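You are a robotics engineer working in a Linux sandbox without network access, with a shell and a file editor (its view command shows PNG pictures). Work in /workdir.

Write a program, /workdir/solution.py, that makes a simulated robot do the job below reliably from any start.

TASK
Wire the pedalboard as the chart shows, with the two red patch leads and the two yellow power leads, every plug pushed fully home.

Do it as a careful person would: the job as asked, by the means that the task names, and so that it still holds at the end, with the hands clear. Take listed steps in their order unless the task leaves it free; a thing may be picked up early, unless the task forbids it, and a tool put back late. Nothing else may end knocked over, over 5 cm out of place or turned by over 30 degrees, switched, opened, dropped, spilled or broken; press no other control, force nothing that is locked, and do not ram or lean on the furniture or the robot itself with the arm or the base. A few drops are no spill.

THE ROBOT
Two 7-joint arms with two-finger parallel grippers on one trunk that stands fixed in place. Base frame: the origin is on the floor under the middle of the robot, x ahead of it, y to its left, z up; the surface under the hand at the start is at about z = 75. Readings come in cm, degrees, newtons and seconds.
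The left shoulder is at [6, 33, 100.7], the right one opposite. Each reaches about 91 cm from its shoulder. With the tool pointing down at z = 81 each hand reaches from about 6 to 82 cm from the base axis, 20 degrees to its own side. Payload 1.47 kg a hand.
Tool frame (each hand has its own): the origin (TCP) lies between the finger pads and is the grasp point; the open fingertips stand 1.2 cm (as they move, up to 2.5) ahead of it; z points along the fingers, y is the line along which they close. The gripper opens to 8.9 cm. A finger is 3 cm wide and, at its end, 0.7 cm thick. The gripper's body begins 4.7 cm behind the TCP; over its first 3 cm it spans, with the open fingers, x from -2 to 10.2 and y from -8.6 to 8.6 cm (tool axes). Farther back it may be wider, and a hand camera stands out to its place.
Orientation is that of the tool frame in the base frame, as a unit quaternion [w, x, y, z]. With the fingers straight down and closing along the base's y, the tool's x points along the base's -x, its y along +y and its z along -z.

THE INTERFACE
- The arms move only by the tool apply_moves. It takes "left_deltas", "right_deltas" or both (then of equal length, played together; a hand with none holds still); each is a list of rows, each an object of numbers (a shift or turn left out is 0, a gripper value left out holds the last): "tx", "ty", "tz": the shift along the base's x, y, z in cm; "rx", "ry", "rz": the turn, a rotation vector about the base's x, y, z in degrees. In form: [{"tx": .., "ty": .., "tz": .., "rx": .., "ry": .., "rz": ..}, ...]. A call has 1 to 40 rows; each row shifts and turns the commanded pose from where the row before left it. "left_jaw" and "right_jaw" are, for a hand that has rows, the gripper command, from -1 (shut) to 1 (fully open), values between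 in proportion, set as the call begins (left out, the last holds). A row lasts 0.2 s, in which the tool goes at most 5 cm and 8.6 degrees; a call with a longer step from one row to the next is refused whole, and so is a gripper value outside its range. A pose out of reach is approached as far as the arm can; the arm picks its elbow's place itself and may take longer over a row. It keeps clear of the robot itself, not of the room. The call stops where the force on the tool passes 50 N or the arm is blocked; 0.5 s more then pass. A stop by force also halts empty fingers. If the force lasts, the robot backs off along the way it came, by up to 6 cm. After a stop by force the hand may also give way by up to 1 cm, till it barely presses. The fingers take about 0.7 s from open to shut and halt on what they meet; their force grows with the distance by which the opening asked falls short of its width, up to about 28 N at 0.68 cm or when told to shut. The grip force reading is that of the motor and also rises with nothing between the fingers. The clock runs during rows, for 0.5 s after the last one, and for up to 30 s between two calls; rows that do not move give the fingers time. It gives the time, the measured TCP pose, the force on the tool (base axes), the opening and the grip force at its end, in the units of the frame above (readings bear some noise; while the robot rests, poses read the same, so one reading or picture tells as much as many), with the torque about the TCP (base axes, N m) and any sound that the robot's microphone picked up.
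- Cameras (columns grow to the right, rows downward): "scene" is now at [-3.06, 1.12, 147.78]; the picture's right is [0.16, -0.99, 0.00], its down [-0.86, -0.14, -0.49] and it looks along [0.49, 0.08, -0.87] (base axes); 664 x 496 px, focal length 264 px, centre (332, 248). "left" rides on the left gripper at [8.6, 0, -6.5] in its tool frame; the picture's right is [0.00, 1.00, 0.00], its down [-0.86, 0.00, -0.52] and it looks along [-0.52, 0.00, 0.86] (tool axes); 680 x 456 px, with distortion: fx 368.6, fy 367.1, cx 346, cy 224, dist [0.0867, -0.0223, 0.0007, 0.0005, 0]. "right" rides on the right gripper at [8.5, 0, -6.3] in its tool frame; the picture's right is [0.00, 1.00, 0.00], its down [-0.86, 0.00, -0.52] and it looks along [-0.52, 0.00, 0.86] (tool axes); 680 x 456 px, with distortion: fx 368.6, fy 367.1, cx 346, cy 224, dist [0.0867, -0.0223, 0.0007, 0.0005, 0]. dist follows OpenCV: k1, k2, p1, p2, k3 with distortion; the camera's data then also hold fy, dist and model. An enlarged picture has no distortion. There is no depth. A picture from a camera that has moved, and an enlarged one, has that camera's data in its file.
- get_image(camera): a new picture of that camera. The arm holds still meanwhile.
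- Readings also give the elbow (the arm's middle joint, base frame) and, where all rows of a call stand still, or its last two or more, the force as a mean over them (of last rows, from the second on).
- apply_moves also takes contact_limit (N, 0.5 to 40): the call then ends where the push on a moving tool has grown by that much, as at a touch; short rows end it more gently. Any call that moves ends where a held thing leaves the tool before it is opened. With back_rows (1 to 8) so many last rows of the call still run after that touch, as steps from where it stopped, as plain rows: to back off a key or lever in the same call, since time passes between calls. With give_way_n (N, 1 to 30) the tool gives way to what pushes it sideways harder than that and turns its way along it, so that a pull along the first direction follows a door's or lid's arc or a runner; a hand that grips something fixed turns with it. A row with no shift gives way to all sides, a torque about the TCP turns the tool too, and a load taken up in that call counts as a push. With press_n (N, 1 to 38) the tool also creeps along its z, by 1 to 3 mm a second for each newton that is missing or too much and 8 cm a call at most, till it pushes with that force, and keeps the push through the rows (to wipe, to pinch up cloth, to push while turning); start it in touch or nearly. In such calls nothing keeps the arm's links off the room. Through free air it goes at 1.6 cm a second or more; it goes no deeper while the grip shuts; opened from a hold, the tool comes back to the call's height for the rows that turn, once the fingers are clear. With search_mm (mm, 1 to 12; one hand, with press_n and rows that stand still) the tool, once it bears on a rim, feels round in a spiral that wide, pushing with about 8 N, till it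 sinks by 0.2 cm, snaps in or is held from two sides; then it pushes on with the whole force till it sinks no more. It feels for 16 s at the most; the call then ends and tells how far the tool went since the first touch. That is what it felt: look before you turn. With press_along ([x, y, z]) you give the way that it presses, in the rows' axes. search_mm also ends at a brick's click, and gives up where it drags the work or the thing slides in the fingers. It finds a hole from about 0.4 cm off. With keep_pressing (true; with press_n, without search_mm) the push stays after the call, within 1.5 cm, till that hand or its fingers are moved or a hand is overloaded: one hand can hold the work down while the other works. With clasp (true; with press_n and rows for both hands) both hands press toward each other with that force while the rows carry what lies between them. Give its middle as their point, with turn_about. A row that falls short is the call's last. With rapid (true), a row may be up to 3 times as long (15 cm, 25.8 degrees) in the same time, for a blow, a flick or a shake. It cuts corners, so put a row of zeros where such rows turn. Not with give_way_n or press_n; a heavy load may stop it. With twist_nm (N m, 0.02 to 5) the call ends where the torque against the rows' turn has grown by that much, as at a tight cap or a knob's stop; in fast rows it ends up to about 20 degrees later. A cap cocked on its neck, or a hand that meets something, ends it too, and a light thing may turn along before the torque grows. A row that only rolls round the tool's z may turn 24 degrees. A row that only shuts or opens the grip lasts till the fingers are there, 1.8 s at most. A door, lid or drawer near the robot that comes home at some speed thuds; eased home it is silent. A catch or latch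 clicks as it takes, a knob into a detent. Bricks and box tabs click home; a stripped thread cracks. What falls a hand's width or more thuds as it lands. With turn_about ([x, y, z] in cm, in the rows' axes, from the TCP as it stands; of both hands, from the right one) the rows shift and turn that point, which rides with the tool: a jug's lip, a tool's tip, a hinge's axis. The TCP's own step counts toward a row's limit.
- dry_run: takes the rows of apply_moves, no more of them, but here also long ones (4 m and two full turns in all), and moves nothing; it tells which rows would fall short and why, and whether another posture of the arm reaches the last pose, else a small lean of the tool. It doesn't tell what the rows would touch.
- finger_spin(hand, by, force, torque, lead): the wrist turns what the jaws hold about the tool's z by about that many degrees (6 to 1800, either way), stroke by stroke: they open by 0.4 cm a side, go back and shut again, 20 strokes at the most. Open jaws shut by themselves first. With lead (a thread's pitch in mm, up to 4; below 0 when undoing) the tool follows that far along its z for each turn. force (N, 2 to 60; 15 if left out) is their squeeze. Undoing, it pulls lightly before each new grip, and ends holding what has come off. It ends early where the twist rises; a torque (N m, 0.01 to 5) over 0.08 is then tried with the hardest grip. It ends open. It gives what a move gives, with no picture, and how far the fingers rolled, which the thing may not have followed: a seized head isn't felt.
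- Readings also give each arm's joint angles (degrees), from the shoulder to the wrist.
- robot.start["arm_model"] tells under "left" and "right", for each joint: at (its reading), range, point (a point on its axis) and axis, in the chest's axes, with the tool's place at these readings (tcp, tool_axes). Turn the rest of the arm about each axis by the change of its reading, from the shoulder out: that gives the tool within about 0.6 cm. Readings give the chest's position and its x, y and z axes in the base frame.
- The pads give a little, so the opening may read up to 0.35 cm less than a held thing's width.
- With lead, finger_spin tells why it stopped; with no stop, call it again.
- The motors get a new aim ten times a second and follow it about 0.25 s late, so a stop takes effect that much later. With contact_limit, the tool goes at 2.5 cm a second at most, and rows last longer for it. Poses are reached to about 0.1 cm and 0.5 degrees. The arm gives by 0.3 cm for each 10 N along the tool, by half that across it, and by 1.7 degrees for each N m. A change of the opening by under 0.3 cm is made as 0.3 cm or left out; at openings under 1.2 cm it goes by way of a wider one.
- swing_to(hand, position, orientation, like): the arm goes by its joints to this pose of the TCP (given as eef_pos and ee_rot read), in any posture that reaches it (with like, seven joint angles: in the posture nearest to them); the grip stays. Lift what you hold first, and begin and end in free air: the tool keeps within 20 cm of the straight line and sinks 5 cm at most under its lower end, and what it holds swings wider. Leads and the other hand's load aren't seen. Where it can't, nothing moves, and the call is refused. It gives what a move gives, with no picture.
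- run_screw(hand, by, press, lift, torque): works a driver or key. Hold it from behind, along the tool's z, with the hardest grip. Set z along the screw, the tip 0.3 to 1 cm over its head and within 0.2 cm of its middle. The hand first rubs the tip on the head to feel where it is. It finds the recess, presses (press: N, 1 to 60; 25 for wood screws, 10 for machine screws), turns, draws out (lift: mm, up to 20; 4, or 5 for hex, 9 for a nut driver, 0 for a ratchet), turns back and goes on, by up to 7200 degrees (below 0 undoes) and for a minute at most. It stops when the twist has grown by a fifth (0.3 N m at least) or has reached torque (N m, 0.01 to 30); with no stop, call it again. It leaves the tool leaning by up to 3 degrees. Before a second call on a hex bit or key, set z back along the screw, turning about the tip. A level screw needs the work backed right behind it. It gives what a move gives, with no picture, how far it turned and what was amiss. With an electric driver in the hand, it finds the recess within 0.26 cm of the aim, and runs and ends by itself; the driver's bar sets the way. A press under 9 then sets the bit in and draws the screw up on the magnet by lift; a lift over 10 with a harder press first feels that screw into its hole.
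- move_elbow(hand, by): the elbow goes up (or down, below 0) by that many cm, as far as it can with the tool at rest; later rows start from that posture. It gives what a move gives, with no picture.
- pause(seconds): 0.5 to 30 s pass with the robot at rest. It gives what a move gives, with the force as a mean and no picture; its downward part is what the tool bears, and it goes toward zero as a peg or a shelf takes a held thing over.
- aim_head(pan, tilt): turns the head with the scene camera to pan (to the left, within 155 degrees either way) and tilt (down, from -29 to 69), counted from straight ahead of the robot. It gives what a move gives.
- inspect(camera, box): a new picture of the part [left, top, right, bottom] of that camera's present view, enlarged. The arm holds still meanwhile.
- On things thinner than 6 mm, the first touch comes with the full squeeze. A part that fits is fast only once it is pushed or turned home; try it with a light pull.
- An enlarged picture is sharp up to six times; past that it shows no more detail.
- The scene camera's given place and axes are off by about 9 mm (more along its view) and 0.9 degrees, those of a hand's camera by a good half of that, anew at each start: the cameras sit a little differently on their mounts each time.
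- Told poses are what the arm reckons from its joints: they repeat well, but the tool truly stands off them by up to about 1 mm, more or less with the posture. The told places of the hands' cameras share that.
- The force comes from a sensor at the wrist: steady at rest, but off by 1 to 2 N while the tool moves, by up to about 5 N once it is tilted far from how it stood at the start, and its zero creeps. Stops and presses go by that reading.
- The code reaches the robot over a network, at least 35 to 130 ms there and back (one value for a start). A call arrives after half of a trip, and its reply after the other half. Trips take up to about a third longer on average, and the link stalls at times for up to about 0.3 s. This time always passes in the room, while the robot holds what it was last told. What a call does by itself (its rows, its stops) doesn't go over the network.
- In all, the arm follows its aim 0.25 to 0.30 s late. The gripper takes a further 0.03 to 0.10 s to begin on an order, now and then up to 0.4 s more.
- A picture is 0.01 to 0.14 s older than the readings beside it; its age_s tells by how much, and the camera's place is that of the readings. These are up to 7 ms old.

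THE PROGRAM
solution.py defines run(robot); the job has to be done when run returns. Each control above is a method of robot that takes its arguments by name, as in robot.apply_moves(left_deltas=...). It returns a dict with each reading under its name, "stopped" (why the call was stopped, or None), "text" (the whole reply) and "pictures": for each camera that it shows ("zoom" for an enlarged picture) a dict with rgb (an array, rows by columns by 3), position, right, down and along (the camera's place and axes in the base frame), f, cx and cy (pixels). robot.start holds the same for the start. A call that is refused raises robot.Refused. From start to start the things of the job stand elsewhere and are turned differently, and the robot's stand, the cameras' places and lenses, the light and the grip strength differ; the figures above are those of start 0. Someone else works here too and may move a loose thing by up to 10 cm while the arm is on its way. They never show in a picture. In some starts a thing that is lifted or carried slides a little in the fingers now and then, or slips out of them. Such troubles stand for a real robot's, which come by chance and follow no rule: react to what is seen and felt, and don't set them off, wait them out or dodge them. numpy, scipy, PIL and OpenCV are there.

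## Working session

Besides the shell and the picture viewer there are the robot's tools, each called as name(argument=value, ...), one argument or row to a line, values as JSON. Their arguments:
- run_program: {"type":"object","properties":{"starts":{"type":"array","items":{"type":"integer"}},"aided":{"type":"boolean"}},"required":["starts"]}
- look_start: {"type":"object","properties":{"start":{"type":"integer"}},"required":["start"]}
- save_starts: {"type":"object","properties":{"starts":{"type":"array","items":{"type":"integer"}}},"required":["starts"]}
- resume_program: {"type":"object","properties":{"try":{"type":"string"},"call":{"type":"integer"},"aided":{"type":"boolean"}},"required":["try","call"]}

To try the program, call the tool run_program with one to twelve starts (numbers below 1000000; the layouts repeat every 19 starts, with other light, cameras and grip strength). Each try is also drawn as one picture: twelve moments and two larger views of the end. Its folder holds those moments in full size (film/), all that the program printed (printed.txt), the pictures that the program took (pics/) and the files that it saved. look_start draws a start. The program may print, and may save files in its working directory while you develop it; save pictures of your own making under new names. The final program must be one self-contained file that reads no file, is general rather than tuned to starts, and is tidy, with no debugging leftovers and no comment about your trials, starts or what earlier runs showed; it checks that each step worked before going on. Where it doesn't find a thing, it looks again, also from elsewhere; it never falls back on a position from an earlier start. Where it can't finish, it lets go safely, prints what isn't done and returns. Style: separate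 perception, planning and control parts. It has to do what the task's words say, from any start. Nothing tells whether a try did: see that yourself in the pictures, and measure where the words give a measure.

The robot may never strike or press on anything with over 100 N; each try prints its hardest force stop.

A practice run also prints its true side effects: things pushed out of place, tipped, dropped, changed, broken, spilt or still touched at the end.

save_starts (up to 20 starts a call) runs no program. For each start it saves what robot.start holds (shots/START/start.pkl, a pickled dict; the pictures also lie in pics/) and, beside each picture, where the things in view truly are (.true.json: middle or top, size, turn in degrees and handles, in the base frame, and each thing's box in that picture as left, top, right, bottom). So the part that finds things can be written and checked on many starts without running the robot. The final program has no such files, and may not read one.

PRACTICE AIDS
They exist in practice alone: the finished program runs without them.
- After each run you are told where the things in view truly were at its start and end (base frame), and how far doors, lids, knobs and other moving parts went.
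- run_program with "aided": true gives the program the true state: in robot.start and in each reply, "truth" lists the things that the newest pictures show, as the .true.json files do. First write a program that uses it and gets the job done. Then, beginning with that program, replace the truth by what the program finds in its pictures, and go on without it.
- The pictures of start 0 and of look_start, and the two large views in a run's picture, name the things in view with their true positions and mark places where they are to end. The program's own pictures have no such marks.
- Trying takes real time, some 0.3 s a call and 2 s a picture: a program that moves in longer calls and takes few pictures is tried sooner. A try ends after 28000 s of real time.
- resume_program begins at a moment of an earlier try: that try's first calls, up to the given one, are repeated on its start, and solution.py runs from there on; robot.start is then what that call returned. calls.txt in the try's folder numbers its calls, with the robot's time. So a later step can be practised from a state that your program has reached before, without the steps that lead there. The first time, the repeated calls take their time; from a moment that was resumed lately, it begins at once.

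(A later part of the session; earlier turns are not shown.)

```bash
cd /workdir; cat src/f_control.py
```

```text
# ======================================================================================
# Control: the arms, the cameras and the steps of the job
# ======================================================================================

MOST_STEPS = 26           # the job takes six where nothing is in the way
BACK_OFF = 0.08           # by which fingertips rise off what they have touched


class Trouble(Exception):
    """A step didn't go as planned; the job goes on from a fresh look at the table."""


class Arms:
    """Moves the two hands and keeps their last readings."""

    def __init__(self, robot):
        self.robot = robot
        self.reading = robot.start
        self.troubles = (Trouble, robot.Refused)

    def pose(self, hand):
        w, x, y, z = self.reading[f"{hand}_ee_rot"]
        turn = Rotation.from_quat([x, y, z, w]) * Rotation.from_euler("x", 180, degrees=True)
        yaw, lean, tilt = turn.as_euler("ZXY", degrees=True)
        return Pose(np.array(self.reading[f"{hand}_eef_pos"], float),
                    EASY_YAW[hand] + wrap(yaw - EASY_YAW[hand]), -tilt, lean)

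    def force(self, hand):
        return np.array(self.reading[f"{hand}_contact_force"], float)

    def width(self, hand):
        return self.reading[f"{hand}_gripper_width"]

    def rows(self, ways, shift, turn):
        """Rows that take each hand through its poses, in step, each within `shift` and `turn`."""
        paths = np.array([[np.r_[pose.position, pose.yaw, pose.tilt, pose.lean]
                           for pose in (self.pose(hand), *way)] for hand, way in ways.items()])
        legs = np.diff(paths, axis=1)
        counts = np.maximum(np.linalg.norm(legs[..., :3], axis=-1) / shift,
                            abs(legs[..., 3:]).sum(-1) / turn).max(0).astype(int) + 1
        rows = {}
        for hand, path in zip(ways, paths):
            stops = [np.linspace(a, b, n, endpoint=False) for a, b, n in zip(path, path[1:], counts)]
            poses = [Pose(stop[:3], *stop[3:]) for stop in np.concatenate(stops + [path[[-1, -1]]])]
            rows[hand] = [self.row(b.position - a.position,
                                   Rotation.from_matrix(b.axes @ a.axes.T).as_rotvec(degrees=True))
                          for a, b in zip(poses, poses[1:])]
        return rows

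    @staticmethod
    def row(shift=(0, 0, 0), spin=(0, 0, 0)):
        return dict(zip(("tx", "ty", "tz", "rx", "ry", "rz"), map(float, np.r_[shift, spin])))

    def play(self, rows, **options):
        """Run each hand's rows; a stop on the way is trouble."""
        for first in range(0, max(map(len, rows.values())), 40):
            self.reading = self.robot.apply_moves(
                **{f"{hand}_deltas": each[first:first + 40] for hand, each in rows.items()},
                **options)
            if self.reading["stopped"]:
                raise Trouble(self.reading["stopped"])

    def move(self, hand, *poses, speed=20.0, **options):
        self.play(self.rows({hand: poses}, speed / 5, 8.0), **options)

    def nudge(self, hand, shift):
        self.play({hand: [self.row(shift)]})

    def settle(self, hand, pose, **options):
        """Go to a pose and work off what the arm falls short of it."""
        for _ in range(4):
            self.move(hand, pose, speed=10.0, **options)
            now = self.pose(hand)
            miss = np.linalg.norm(now.position - pose.position)
            if miss < 0.07 and abs(now.yaw - pose.yaw) < 0.7:
                return
        if miss > 0.3:
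            raise Trouble(f"{hand} hand doesn't reach its place")

    def carry(self, ways):
        """Move slowly, stopping at a tug, and check that the fingers still hold what they held."""
        widths = {hand: self.width(hand) for hand in ways}
        self.play(self.rows(ways, 2.0, 8.0), contact_limit=8)
        if any(self.width(hand) < width - 0.3 for hand, width in widths.items()):
            raise Trouble("a hand has lost its hold")

    def search(self, hand, direction):
        """Feel round for a hole with the tip of what the hand holds."""
        self.reading = self.robot.apply_moves(
            **{f"{hand}_deltas": [self.row()] * 2}, press_n=9, search_mm=8,
            press_along=[float(c) for c in direction])

    def set_fingers(self, hand, width):
        jaw = float(np.clip(2 * width / 8.9 - 1, -1, 1))
        self.play({hand: [self.row()] * 3}, **{f"{hand}_jaw": jaw})

    def reaches(self, hand, poses):
        rows = self.rows({hand: poses}, 20.0, 60.0)[hand]
        try:
            return "every row is in reach" in self.robot.dry_run(**{f"{hand}_deltas": rows})["text"]
        except self.robot.Refused:
            return False

    def park(self, hand):
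        """Take an empty hand up and out of the head's view, the arm always in the same posture."""
        now = self.pose(hand)
        if np.linalg.norm(now.position - PARKED[hand].position) > 1:
            self.move(hand, now.at_height(max(now.position[2], TABLE_Z + 18)), PARKED[hand])
        if abs(np.subtract(self.reading[f"{hand}_joint angles"], PARKED_JOINTS)).max() > 36:
            self.reading = self.robot.swing_to(
                hand=hand, position=list(self.reading[f"{hand}_eef_pos"]),
                orientation=list(self.reading[f"{hand}_ee_rot"]), like=PARKED_JOINTS)


class Eyes:
    """Takes the pictures and keeps what they have shown of the board and the cameras' mounts."""

    def __init__(self, arms):
        self.arms, self.robot = arms, arms.robot
        self.mounts = {camera: NO_MOUNT for camera in HANDS + ("scene",)}
        self.head = self.board = None

    def look(self, camera):
        picture = self.robot.get_image(camera=camera)["pictures"][camera]
        if camera == "scene":
            self.head = picture
        return View(picture, self.mounts[camera])

    def lens(self, camera):
        """The geometry of a camera where it stands now."""
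        if camera == "scene":
            return View(self.head, self.mounts[camera])
        pose = self.arms.pose(camera)
        right, down, along = CAMERA_AXES @ pose.axes.T
        return View(dict(self.robot.start["pictures"][camera], right=right, down=down, along=along,
                         position=pose.position + pose.axes @ CAMERA), self.mounts[camera])

    def zoom(self, camera, points):
        """An enlarged view of the part of a camera's picture that holds the points."""
        reply = self.robot.inspect(camera=camera, box=self.lens(camera).box(points))
        return View(reply["pictures"]["zoom"], self.mounts[camera])

    def zoom_on(self, camera, u_range, v_range, h_range):
        return self.zoom(camera, self.board.at(*np.meshgrid(u_range, v_range, h_range)))

    def front_views(self):
        return [self.zoom_on("scene", (-7, 9), v_range, (4, 8)) for v_range in ((-28, 4), (-4, 28))]

    def table_views(self, camera):
        return [self.zoom_on(camera, (-1, 30), (v - 15, v + 15), (0, 6)) for v in (0, 24, -24)]

    def seek_board(self):
        """The board's rough pose; the head turns where the board isn't in view."""
        for aim in (None, None, (0, 55), (25, 55), (-25, 55), (0, 42), (0, 66)):
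            if aim:
                self.arms.reading = self.robot.aim_head(pan=aim[0], tilt=aim[1])
            board = find_board(self.look("scene"))
            if board:
                return board
        raise Trouble("the pedalboard isn't in view")

    def read_chart(self):
        for u_range, v_range in (((-36, -20), (-30, 30)), ((-46, -12), (-42, 42))):
            links = read_chart(self.zoom_on("scene", u_range, v_range, (2, 27)).rgb)
            if links:
                return links
        raise Trouble("the chart can't be read")

    def picture_sockets(self):
        """Pictures of the sockets by each camera, those of the hands from many sides."""
        pictures = {"scene": [view.picture for view in self.front_views()]}
        self.board = fit_sockets(pictures["scene"], self.board, NO_MOUNT, (3, 3, 0, 3),
                                 (0, 0, 1.5, 0, 0, 1), (7, 0.6)).board
        for hand in HANDS:
            pictures[hand] = []
            for number in range(6):
                self.arms.move(hand, calibration_pose(self.board, hand, number))
                pictures[hand].append(self.look(hand).picture)
                if number == 0:
                    self.board = first_fit(pictures[hand][0], self.board)
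            self.arms.park(hand)
        pictures["scene"] += [view.picture for view in self.front_views()]
        return pictures

    def calibrate(self, pictures, table):
        rig = fit_rig(pictures, replace(self.board, table=table))
        if not rig:
            raise Trouble("the cameras don't agree on the sockets")
        self.board, self.mounts = rig

    def track_board(self, views, slacks=(0.6,)):
        """Bring the board's pose up to date; False where too few sockets show near their places."""
        fit = fit_sockets([view.picture for view in views], self.board, self.mounts["scene"],
                          (0.3, 0.3, 0, 0.5), np.zeros(6), slacks)
        if fit.support >= 2 and fit.board.moved_from(self.board) > 0.06:
            self.board = fit.board
        return fit.support >= 2

    def survey(self, known):
        """Survey the table from the head, and follow the board however far it has gone."""
        views = self.table_views("scene")
        if not self.track_board(views):
            self.board = replace(self.seek_board(), table=self.board.table)
            views = self.table_views("scene")
            if not self.track_board(views, (1.0, 0.6)) and not self.track_board(views, (4, 0.6)):
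                raise Trouble("the sockets aren't in view")
        return survey_table(views, self.board, known)

    def glance(self, camera, known):
        """Survey the table with any camera, the board taken to stand where it stood."""
        return survey_table(self.table_views(camera), self.board, known)

    def held_plug(self, hand, expected, socket):
        """How a plug lies in the fingers before its socket, as the other hand's camera sees it."""
        pose, board = self.arms.pose(hand), self.board
        plug, hole = pose.place(expected), board.socket(socket)
        around = [plug.tip + plug.axis, plug.at(-2.4), plug.neck + UP, plug.neck - UP,
                  hole + UP + board.inward, hole - UP - board.inward]
        view = self.zoom(OTHER[hand], np.array(around))
        pixel = find_sockets(view, board, 0.5).get(socket)
        if pixel is None:
            if not self.track_board(self.front_views()):
                raise Trouble("the board isn't where it was seen")
            pixel = view.project(hole)
        seen, strength = held_plug(view, pixel - view.project(hole), pose, expected)
        return seen if strength > 0.25 else expected


class Hands:
    """Takes plugs, puts them into sockets and lets them go."""

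    def __init__(self, arms, eyes):
        self.arms, self.eyes = arms, eyes
        self.held = {}           # for each hand at work, its plug in the tool's frame, or None
        self.snapped = set()     # the sockets whose plugs snapped home or had a second push
        self.missed = []         # the plugs that a close look didn't show

    def holds(self, hand):
        plug = self.held.get(hand)
        return plug is not None and self.arms.width(hand) > 1.4 * plug.kind.radius

    def come_down(self, hand, pose, slack):
        """Lower open fingers to a pose; a touch within `slack` above it will do as well."""
        arms = self.arms
        arms.move(hand, pose.shifted(7.0 * UP))
        arms.settle(hand, pose.shifted(2.0 * UP), contact_limit=8)
        try:
            arms.move(hand, pose, speed=0.8, contact_limit=6)
        except Trouble:
            if arms.pose(hand).position[2] > pose.position[2] + slack:
                raise
            arms.move(hand, arms.pose(hand).shifted(BACK_OFF * UP))

    def feel_table(self, hand, pose):
        """The table's height, by a touch of the fingertips at about that pose."""
        self.held[hand] = None
        try:
            self.arms.set_fingers(hand, 2.4)
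            self.come_down(hand, pose.shifted(-0.8 * UP), 1.6)
            return self.arms.pose(hand).position[2] - FINGER_REACH - BACK_OFF
        finally:
            self.let_go(hand)

    def look_closely(self, hand, plug):
        """A plug as the hand above it sees it. Missed a second time, it counts as hidden."""
        seen = close_look(self.eyes.look(hand), self.eyes.board, plug)
        if not seen and not any(same_plug(plug, old) for old in self.missed):
            self.missed.append(plug)
            raise Trouble("the plug isn't where it was seen")
        return seen or plug

    def take(self, grasp):
        """Shut the fingers on a plug, or stand them in a lead's bend."""
        arms, hand, plug, pose = self.arms, grasp.hand, grasp.plug, grasp.pose
        self.held[hand] = None
        arms.set_fingers(hand, grasp.opening)
        arms.move(hand, hover_pose(self.eyes.board, pose))
        if not plug:
            return self.come_down(hand, pose, 0.15)
        if not plug.socket:
            plug = self.look_closely(hand, plug)
            pose = Pose(pose.position + (grip_point(plug) - grip_point(grasp.plug)) * [1, 1, 0],
                        pose.yaw + wrap(yaw_of(plug.axis) - yaw_of(grasp.plug.axis)))
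        overlap = plug.neck[2] - pose.position[2] + FINGER_REACH
        self.come_down(hand, pose, max(0.15, overlap - 0.15))
        pose = arms.pose(hand)
        arms.set_fingers(hand, 0.0)
        if abs(arms.width(hand) - 2 * plug.kind.radius) > 0.15:
            raise Trouble(f"the fingers shut to {arms.width(hand)} cm")
        self.held[hand] = plug_in_hand(plug, pose)

    def depth(self, hand, socket):
        """How far the tip of the held plug is inside a socket."""
        board, plug = self.eyes.board, self.arms.pose(hand).place(self.held[hand])
        return (plug.tip - board.socket(socket)) @ board.inward

    def push_home(self, hand, socket):
        """Feed a plug in, giving way to side loads; False where it doesn't get in."""
        arms, plug, inward = self.arms, self.held[hand], self.eyes.board.inward
        deepest = min(plug.kind.shaft + 0.5, abs(plug.tip[0]) - FINGER_HALF_WIDTH - 0.05)
        self.snapped.discard(socket)
        arms.play({hand: [arms.row()] * 2})
        zero, searched = arms.force(hand), False
        for _ in range(50):
            load, depth = arms.force(hand) - zero, self.depth(hand, socket)
            push = -load @ inward
            if "snap" in arms.reading["text"]:
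                self.snapped.add(socket)
            if socket in self.snapped or push > 24 or depth > deepest:
                break
            if push > 7 and depth < 0.3:
                if searched:
                    break
                searched = True
                arms.search(hand, inward)
                continue
            feed = 0.15 if push > 12 or (push > 3 and depth < 0.4) else 0.3
            arms.nudge(hand, feed * inward + 0.04 * (load + push * inward))
        arms.nudge(hand, 0.04 * (arms.force(hand) - zero))
        return socket in self.snapped or (depth > 0.6 * plug.kind.shaft and push < 24)

    def unplug(self, hand, socket):
        """Draw a plug out of its socket, giving up where the board follows it."""
        arms, inward = self.arms, self.eyes.board.inward
        zero = arms.force(hand)
        self.snapped.discard(socket)
        for _ in range(30):
            load, depth = arms.force(hand) - zero, self.depth(hand, socket)
            pull = load @ inward
            if depth < -0.5:
                break
            if pull > 28 or (pull > 9 and depth < SOCKETS[socket][1].shaft - 1.2):
                arms.nudge(hand, 0.06 * load)
                raise Trouble(f"the plug doesn't come out of {socket}")
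            arms.nudge(hand, -0.3 * inward + 0.04 * (load - pull * inward))
        arms.carry({hand: [arms.pose(hand).shifted(-(STAND_OFF + depth) * inward)]})

    def bring(self, hand, socket):
        """Carry a plug to its socket; the other hand keeps up if it holds the lead too."""
        arms, board = self.arms, self.eyes.board
        goals = {hand: aimed_pose(board, hand, self.held[hand], socket)}
        if self.holds(OTHER[hand]):
            goals[OTHER[hand]] = watching_pose(board, OTHER[hand], socket)
        arms.carry({each: way_between(board, arms.pose(each), goal)
                    for each, goal in goals.items()})

    def plug_in(self, hand, socket):
        """From before a socket: see how the plug lies in the fingers, aim it and push it home."""
        arms, eyes = self.arms, self.eyes
        if OTHER[hand] not in self.held:
            with suppress(Trouble):
                arms.move(OTHER[hand], watching_pose(eyes.board, OTHER[hand], socket))
        for _ in range(3):
            plug = self.held[hand] = eyes.held_plug(hand, self.held[hand], socket)
            free_length = abs(plug.tip[0]) - FINGER_HALF_WIDTH
            if abs(plug.axis[2]) > 0.4 or free_length < 0.7 * plug.kind.shaft:
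                raise Trouble("the plug has slid too far in the fingers")
            arms.settle(hand, aimed_pose(eyes.board, hand, plug, socket, 0.6), contact_limit=6)
            if self.push_home(hand, socket):
                return
            arms.move(hand, aimed_pose(eyes.board, hand, plug, socket), speed=4.0)
        raise Trouble(f"the plug doesn't go into {socket}")

    def let_go(self, hand):
        """Open the fingers, draw them up gently, out of the cables, and park the hand."""
        arms = self.arms
        del self.held[hand]
        for opening, rise in ((max(arms.width(hand), 1.0) + 1.0, 3.5), (4.5, 6.0)):
            with suppress(*arms.troubles):
                arms.set_fingers(hand, opening)
                pose = arms.pose(hand)
                arms.move(hand, pose.shifted(-rise * pose.axes[:, 2]), contact_limit=8)
        with suppress(*arms.troubles):
            arms.park(hand)


class Job:
    """Surveys the table, picks the next step and carries it out, till the wiring is done."""

    def __init__(self, robot):
        self.arms = Arms(robot)
        self.eyes = Eyes(self.arms)
        self.hands = Hands(self.arms, self.eyes)
        self.troubles = self.arms.troubles
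        self.links = None
        self.known = []          # the leads as last seen or handled
        self.taken = []          # the steps so far

    def prepare(self):
        """Read the chart, and measure the board, the table and the cameras' mounts."""
        eyes = self.eyes
        self.park()
        eyes.board = eyes.seek_board()
        links = eyes.read_chart()
        pictures = eyes.picture_sockets()
        eyes.calibrate(pictures, TABLE_Z)
        eyes.calibrate(pictures, self.hands.feel_table(*touching_pose(eyes.glance("scene", []))))
        self.links = links

    def park(self):
        for hand in sorted(HANDS, key=lambda hand: -self.arms.pose(hand).position[2]):
            with suppress(*self.troubles):
                self.arms.park(hand)

    def feasible(self, grasp, way=()):
        poses = [hover_pose(self.eyes.board, grasp.pose), grasp.pose, *way]
        return self.arms.reaches(grasp.hand, poses)

    def take_both_ends(self, step, others):
        """Have the free hand take the far plug of a lead that the other one has drawn out.

        Where that plug isn't seen or can't be taken, the lead is laid out anew.
        """
        arms, hands, first, spot, tried = self.arms, self.hands, step.grasp, step.spot, []
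        for patience in (5, 7, 9, 12, 15, 20):
            survey, pose = self.eyes.glance("scene", others), arms.pose(first.hand)
            lead, plug = far_end(survey, spot, others)
            grasps = second_grasps(survey, lead, plug, OTHER[first.hand], pose) if plug else []
            second = next((g for g in grasps if g.cost < patience and self.feasible(g)), None)
            if second:
                try:
                    return hands.take(second)
                except self.troubles:
                    hands.let_go(second.hand)
            else:
                tried.append(spot)
                way, spot, _ = hanging_out(survey, lead, first.hand, pose, tried)
                arms.carry({first.hand: way})

    def put_down(self, survey, lead, which):
        """Have these hands lay what they still hold on clear table, one after the other."""
        for hand in which:
            if self.arms.width(hand) > 0.08:
                with suppress(*self.troubles):
                    self.arms.carry({hand: resting_way(survey, lead, self.arms.pose(hand))})
            self.hands.let_go(hand)

    def wire(self, survey, step, wired):
        """Put a step's plugs into their sockets; each one that is in joins the lead `wired`."""
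        hands, lead = self.hands, step.grasp.lead
        self.arms.carry({step.grasp.hand: step.way})
        if len(step.sockets) == 2:
            with suppress(*self.troubles):
                self.take_both_ends(step, [other for other in self.known if other is not wired])
        for hand in HANDS * len(step.sockets):
            self.put_down(survey, lead, [each for each in hands.held if not hands.holds(each)])
            if hand in hands.held:
                with suppress(*self.troubles):
                    if len(step.sockets) == 2:
                        hands.bring(hand, step.sockets[hand])
                    hands.plug_in(hand, step.sockets[hand])
                    wired.plugs.append(plug_in_socket(self.eyes.board, step.sockets[hand]))
                    hands.let_go(hand)

    def carry_out(self, survey, step):
        hands, grasp, lead = self.hands, step.grasp, step.grasp.lead
        hands.take(grasp)
        if not step.sockets:
            self.arms.carry({grasp.hand: step.way})
        elif not step.way:
            hands.push_home(grasp.hand, grasp.socket)
            hands.snapped.add(grasp.socket)
        else:
            if grasp.socket:
                hands.unplug(grasp.hand, grasp.socket)
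            ends = [plug for plug in lead.plugs if plug.socket and plug is not grasp.plug]
            wired = Lead(lead.kind, ends, None)
            self.known = [other for other in self.known if other is not lead] + [wired]
            try:
                self.wire(survey, step, wired)
            finally:
                self.put_down(survey, lead, list(hands.held))

    def unseated(self, survey):
        """The sockets whose plugs stand out, or neither snapped nor show that they are home."""
        return [name for name, by in survey.proud.items()
                if (by is not None and by > 0.35)
                or (name not in self.hands.snapped and (by is None or by > 0.15))]

    def look_round(self):
        """Survey the table from the head and, while plugs are missing, from the hands too."""
        survey = self.eyes.survey(self.known)
        for hand in HANDS:
            if survey.missing:
                with suppress(*self.troubles):
                    self.arms.move(hand, overview_pose(survey.board, hand))
                    survey = min(survey, self.eyes.glance(hand, self.known),
                                 key=lambda each: each.missing)
                self.park()
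        self.known = survey.leads
        return survey

    def advance(self, survey):
        """Take the best step that the arms can make; False where there is none."""
        steps = next_steps(survey, self.links, self.unseated(survey), self.taken)
        step = next((step for step in steps[:40] if self.feasible(step.grasp, step.way)), None)
        if step:
            self.taken.append(step)
            with suppress(*self.troubles):
                self.carry_out(survey, step)
            for hand in list(self.hands.held):
                self.hands.let_go(hand)
        return step is not None

    def work(self):
        """Do the job, and give what is left undone."""
        undone, idle = ["the board and its chart weren't made out"], 0
        while idle < 4:
            idle += 1
            with suppress(*self.troubles):
                if not self.links:
                    self.prepare()
                survey = self.look_round()
                undone = [f"no lead joins {a} and {b}" for a, b in open_links(survey, self.links)]
                undone += [f"the plug in {name} isn't fully home" for name in self.unseated(survey)]
                if not undone or len(self.taken) == MOST_STEPS:
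                    break
                if self.advance(survey):
                    idle = 0
            self.park()
        return undone


def run(robot):
    for item in Job(robot).work():
        print("Not done:", item)
```

```bash
cd /workdir; cat w/debug.py w/exp_hang.py build.sh w/lg.sh w/lgs.sh; ls runs/028_start209 runs/028_start209/film
```

```text
# ---------------- practice-only logging ----------------
import pickle as _pk, time as _time
np.set_printoptions(precision=2, suppress=True, linewidth=220)
_log = open("log.txt", "w"); _S = {"n": 0, "h": 0, "t0": _time.time()}
def L(*a): print(*a, file=_log, flush=True)
def _enc(p):
    p = dict(p); p["rgb"] = cv2.imencode(".png", p["rgb"])[1]; return p
def _wrap(owner, name, after=None, before=None):
    f = getattr(owner, name) if owner else globals()[name]
    def g(*a, **k):
        if before: before(*a, **k)
        r = f(*a, **k)
        if after: after(r, *a, **k)
        return r
    setattr(owner, name, g) if owner else globals().__setitem__(name, g)
def _loc(p): return _S["job"].eyes.board.local(p)
def _pl(p): return p.socket or "(%.1f,%.1f,%d)" % (*_loc(p.neck)[:2], wrap(yaw_of(p.axis) - _S["job"].eyes.board.yaw))
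def _survey(s, views, board, known):
    _S["n"] += 1; _S["survey"] = s
    t = s.table; im = np.zeros(t.points.shape, np.float32); best = np.zeros(t.points.shape[:2])
    for v in views:
        m = v.margin(t.points); c = v.sample(t.points); c *= 95 / max(np.median(c[m > 0]), 60); im[m > best] = c[m > best]; best = np.maximum(best, m)
    im = np.ascontiguousarray(np.clip(im, 0, 255).astype(np.uint8)[:, ::-1])
    def px(P):
        c = t.cells(P); return np.stack([im.shape[1] - 1 - c[..., 1], c[..., 0]], -1).round().astype(np.int32)
    for k, l in enumerate(s.leads):
        col = [(0, 255, 255), (255, 255, 255), (0, 120, 255), (255, 0, 255), (0, 255, 0), (0, 0, 0)][k % 6]
        for q in px(l.cable)[::2]: cv2.circle(im, tuple(map(int, q)), 1, col, -1)
        for p in l.plugs: cv2.line(im, tuple(map(int, px(p.neck))), tuple(map(int, px(p.tip))), col, 1)
    cv2.putText(im, "%d" % _S["n"], (5, 30), 0, 1, (255, 255, 255), 2)
    cv2.imwrite("sv%02d.jpg" % _S["n"], im[:, :, ::-1])
    _pk.dump(dict(pics=[_enc(v.picture) for v in views], mount=_S["job"].eyes.mounts[_S["cam"]], board=(board.x, board.y, board.table, board.yaw),
                  known=[[(p.kind.colour, p.neck, p.axis, p.socket) for p in l.plugs] for l in known], truth=_S.get("truth")), open("sv%02d.pkl" % _S["n"], "wb"))
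    L("SURVEY" if _S["cam"] == "scene" else "HANDVIEW", _S["n"], "call", _S["calls"], "t", _S["job"].arms.reading["t"], "board %.2f %.2f %.2f" % (board.x, board.y, board.yaw), [l.kind.colour[0] + ":" + "-".join(map(_pl, l.plugs)) for l in s.leads],
      {k: v if v is None else round(float(v), 2) for k, v in s.proud.items()})
_wrap(None, "survey_table", _survey)
def _uv(p): return "(%.1f,%.1f)" % tuple(_loc(p)[:2])
def _gr(g): return (_pl(g.plug) if g.plug else "hook" + _uv(g.pose.position)) + ("^" if 2.8 < g.pose.position[2] - _S["job"].eyes.board.table < 4 else "") + " %s %d/%.1f" % (g.hand, g.pose.yaw, g.opening)
def _step(self, survey, st):
    two = st.sockets and len(st.sockets) == 2; b = survey.board
    hang = two and max(p.position[2] for p in st.way) > 110
    L("STEP", st.grasp.lead.kind.colour[0], _gr(st.grasp), "->", "+".join(st.sockets.values()) if st.sockets else "TOW " + _uv(st.way[1].position) + " %d" % (st.way[1].yaw - st.way[0].yaw),
      ("HANG" if hang else "DRAW") + ("LOW" if len(st.way) > (6 if hang else 4) else "") + _uv(st.way[-1].position) + " w%d" % winding(st.grasp.lead, st.grasp.plug) if two else "",
      "@" + _uv(st.spot) if st.spot is not None else "", "RESEAT" if not st.way else "", "c%.1f" % st.cost)
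_wrap(Job, "carry_out", before=_step)
def _far(r, survey, spot, others):
    a = _S["job"].arms; hand = list(_S["job"].hands.held)[0]; p = a.pose(hand).position
    L("  far", r[1] and _pl(r[1]), "spot", _uv(spot), "hand", _uv(p), r[1] and "trail %.1f" % gap(p, grip_point(r[1])), r[1] and ["%s c%.1f" % (_gr(g).split(" ", 1)[1], g.cost) for g in second_grasps(survey, *r, OTHER[hand], a.pose(hand))[:2]])
_wrap(None, "far_end", _far)
def _inhand(pose, e, T):
    T = [t for t in T or [] if t["name"].endswith("plug")]
    if not T: return None, ""
    w = pose.place(e); c = (w.tip + w.tail) / 2; best = min(T, key=lambda t: np.linalg.norm(c - t["centre"]))
    return best, "truth-prior %s tilt %s yaw %.0f" % ((np.array(best["centre"]) - c) @ pose.axes, best.get("tilt"), wrap(best["yaw"] + 90 - yaw_of(w.axis)))
def _held(r, view, offset, pose, e):
    _S["h"] += 1; eyes = _S["job"].eyes; best, tr = _inhand(pose, r[0], _S.get("truth")); b = eyes.board; hand = _S["hand"]
    L("  held", _S["h"], "s %.2f dtip" % r[1], (r[0].tip - e.tip)[::2] * [np.sign(e.axis[0]), -1], "pitch %.1f" % np.degrees(np.arcsin(-r[0].axis[2])), "off", offset.round(), "w", eyes.arms.width(hand), tr)
    _pk.dump(dict(hand=hand, side=_enc(view.picture), mounts=eyes.mounts, offset=offset, board=(b.x, b.y, b.table, b.yaw),
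                  pose=(pose.position, pose.yaw, pose.tilt, pose.lean), e=(e.kind.colour, e.neck, e.axis), truth=best), open("held%02d.pkl" % _S["h"], "wb"))
_wrap(None, "held_plug", _held)
def _close(r, view, board, plug): L("  close", r and _pl(r))
_wrap(None, "close_look", _close)
_wrap(Hands, "plug_in", before=lambda self, hand, socket: _S.__setitem__("hand", hand))
def _pre_push(self, hand, socket): _S["push"] = (hand, self.held[hand], socket, self.arms.force(hand), [])
def _post_push(r, self, hand, socket):
    tr = _S.pop("push")[-1]
    L("  push", socket, r, socket in self.snapped, "n", len(tr), "peak %.1f" % max(x[3] for x in tr), "end(u,v,h)", np.array(tr[-1][:3]), "|", " ".join("%.2f:%.0f/%.0f" % (-x[0], x[3], x[4]) for x in tr if x[3] > 2 or x[4] > 2))
_wrap(Hands, "push_home", _post_push, _pre_push)
def _post_pull(r, self, hand, socket):
    L("  pull", " ".join("%.2f:%.0f/%.0f" % (-x[0], x[3], x[4]) for x in _S.pop("push")[-1]))
_wrap(Hands, "unplug", _post_pull, _pre_push)
_wrap(Arms, "park", lambda r, self, hand: L("    park", hand, self.reading[hand + "_elbow"], self.reading[hand + "_joint angles"]))
class _Spy:
    def __init__(s, r): s.r = r; s.start = r.start; s.Refused = r.Refused; _S["calls"] = 0
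    def __getattr__(s, name):
        def call(**k):
            _S["calls"] += 1
            try: r = getattr(s.r, name)(**k)
            except s.Refused as e: L("  REFUSED", name, str(e)[:200]); raise
            if name == "swing_to": L("  swing", k["hand"])
            if r.get("truth") and r.get("pictures"): _S["truth"] = r["truth"]
            extra = [l for l in r["text"].split("\n") if not l.startswith(("t:", "left", "right", "chest", "head"))]
            if name == "dry_run":
                if "every row" not in r["text"]: L("  dry:", r["text"][:200].replace("\n", " "))
            elif name == "apply_moves":
                if extra and extra != ["heard: snap"]: L("  [%d]" % _S["calls"], extra)
                if "push" in _S:
                    hand, held, socket, f0, tr = _S["push"]; a = _S["job"].arms; a.reading = r; b = _S["job"].eyes.board
                    f = a.force(hand) - f0; tip = b.local(a.pose(hand).place(held).tip) - b.local(b.socket(socket)); pu = -f @ b.inward
                    tr.append((*tip, pu, np.linalg.norm(f + pu * b.inward)))
            return r
        return call
_wrap(Job, "put_down", before=lambda self, s, l, which: which and L("  PUTDOWN", which, [self.arms.width(h) for h in which]))
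_wrap(Hands, "let_go", before=lambda *a: ("push" in _S and L("  trace", " ".join("%.2f:%.0f/%.0f" % (-x[0], x[3], x[4]) for x in _S.pop("push")[-1]))))
_wrap(Job, "__init__", lambda r, self, robot: _S.__setitem__("job", self))
_wrap(Trouble, "__init__", before=lambda self, *a: L("  TROUBLE", _S["calls"], *a))
_wrap(Eyes, "calibrate", lambda r, self, *a: (L("CAL table %.2f" % self.board.table, *self.mounts.values()), _pk.dump(self.mounts, open("mounts.pkl", "wb"))))
_wrap(Eyes, "glance", before=lambda self, camera, known: _S.__setitem__("cam", camera))
_wrap(Eyes, "survey", before=lambda self, known: _S.__setitem__("cam", "scene"))
_run = run
def run(robot):
    _run(_Spy(robot)); L("END real %.0f s" % (_time.time() - _S["t0"]))
MOST_STEPS = 14
# experiment: yellows only, always hung
_rc = Eyes.read_chart
Eyes.read_chart = lambda self: [k for k in _rc(self) if SOCKETS[k[0]][1] is POWER]
burial_cost = lambda *a: 0
clearing_steps = lambda *a: []
_th = two_handed
def two_handed(survey, lead, plug, link):
    odd = int(_S["job"].arms.robot.start["left_eef_pos"][0] * 100) % 2
    for st in _th(survey, lead, plug, link):
        if max(p.position[2] for p in st.way) > 110:
            yield replace(st, cost=st.cost - 9 * odd * (SIDE[st.grasp.hand] * winding(lead, plug) > 0))
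MOST_STEPS = 4
#!/bin/bash
cd /workdir; cat src/[a-f]_*.py > solution.py
[ "$1" = final ] || cat w/debug.py >> solution.py
python3 -m py_compile solution.py && wc -l solution.py
#!/bin/bash
# short log
for d in "$@"; do echo "=== $d"; grep -v -e '    carry' -e '    park' -e 'stops so far' -e '^CAL' -e '  close (' -e '^  \[[0-9]*\] \[.stopped' $d/log.txt | sed -e 's/ call [0-9]* t [0-9.]* board [-0-9. ]*\[/ [/' -e "s/'//g" -e 's/ | .*//' -e 's/; the commanded pose.*//' -e 's/ {.*//' -e 's/r:fuzz OUT-chorus IN, /R1 /' -e 's/r:chorus OUT-delay IN, /R2 /' -e 's/y:delay DC-supply 12V/Y1/' -e 's/y:chorus DC-supply 9V/Y2/' -e 's/the force on the tool changed by as much as was asked.*/TOUCH/' | uniq | cut -c1-${W:-170}; done
#!/bin/bash
# very short log: no good held/push lines
W=${W:-200} w/lg.sh "$@" | grep -v -e '^  push .* True True' -e '^  held [0-9]* s 0\.[5-9]' -e '^  swing'
runs/028_start209:
calls.txt
film
film.png
held01.pkl
held02.pkl
held03.pkl
held04.pkl
log.txt
mounts.pkl
pics
printed.txt
solution.py
sv01.jpg
sv01.pkl
sv02.jpg
sv02.pkl
sv03.jpg
sv03.pkl
sv04.jpg
sv04.pkl
sv05.jpg
sv05.pkl
sv06.jpg
sv06.pkl
sv07.jpg
sv07.pkl
sv08.jpg
sv08.pkl
sv09.jpg
sv09.pkl
sv10.jpg
sv10.pkl
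sv11.jpg
sv11.pkl
sv12.jpg
sv12.pkl
sv13.jpg
sv13.pkl
sv14.jpg
sv14.pkl
sv15.jpg
sv15.pkl
sv16.jpg
sv16.pkl
sv17.jpg
sv17.pkl
sv18.jpg
sv18.pkl
sv19.jpg
sv19.pkl
sv20.jpg
sv20.pkl
sv21.jpg
sv21.pkl
sv22.jpg
sv22.pkl
sv23.jpg
sv23.pkl

runs/028_start209/film:
00_0s.png
01_20s.png
02_49s.png
03_80s.png
04_110s.png
05_211s.png
06_264s.png
07_335s.png
08_457s.png
09_600s.png
10_798s.png
11_992s.png
```

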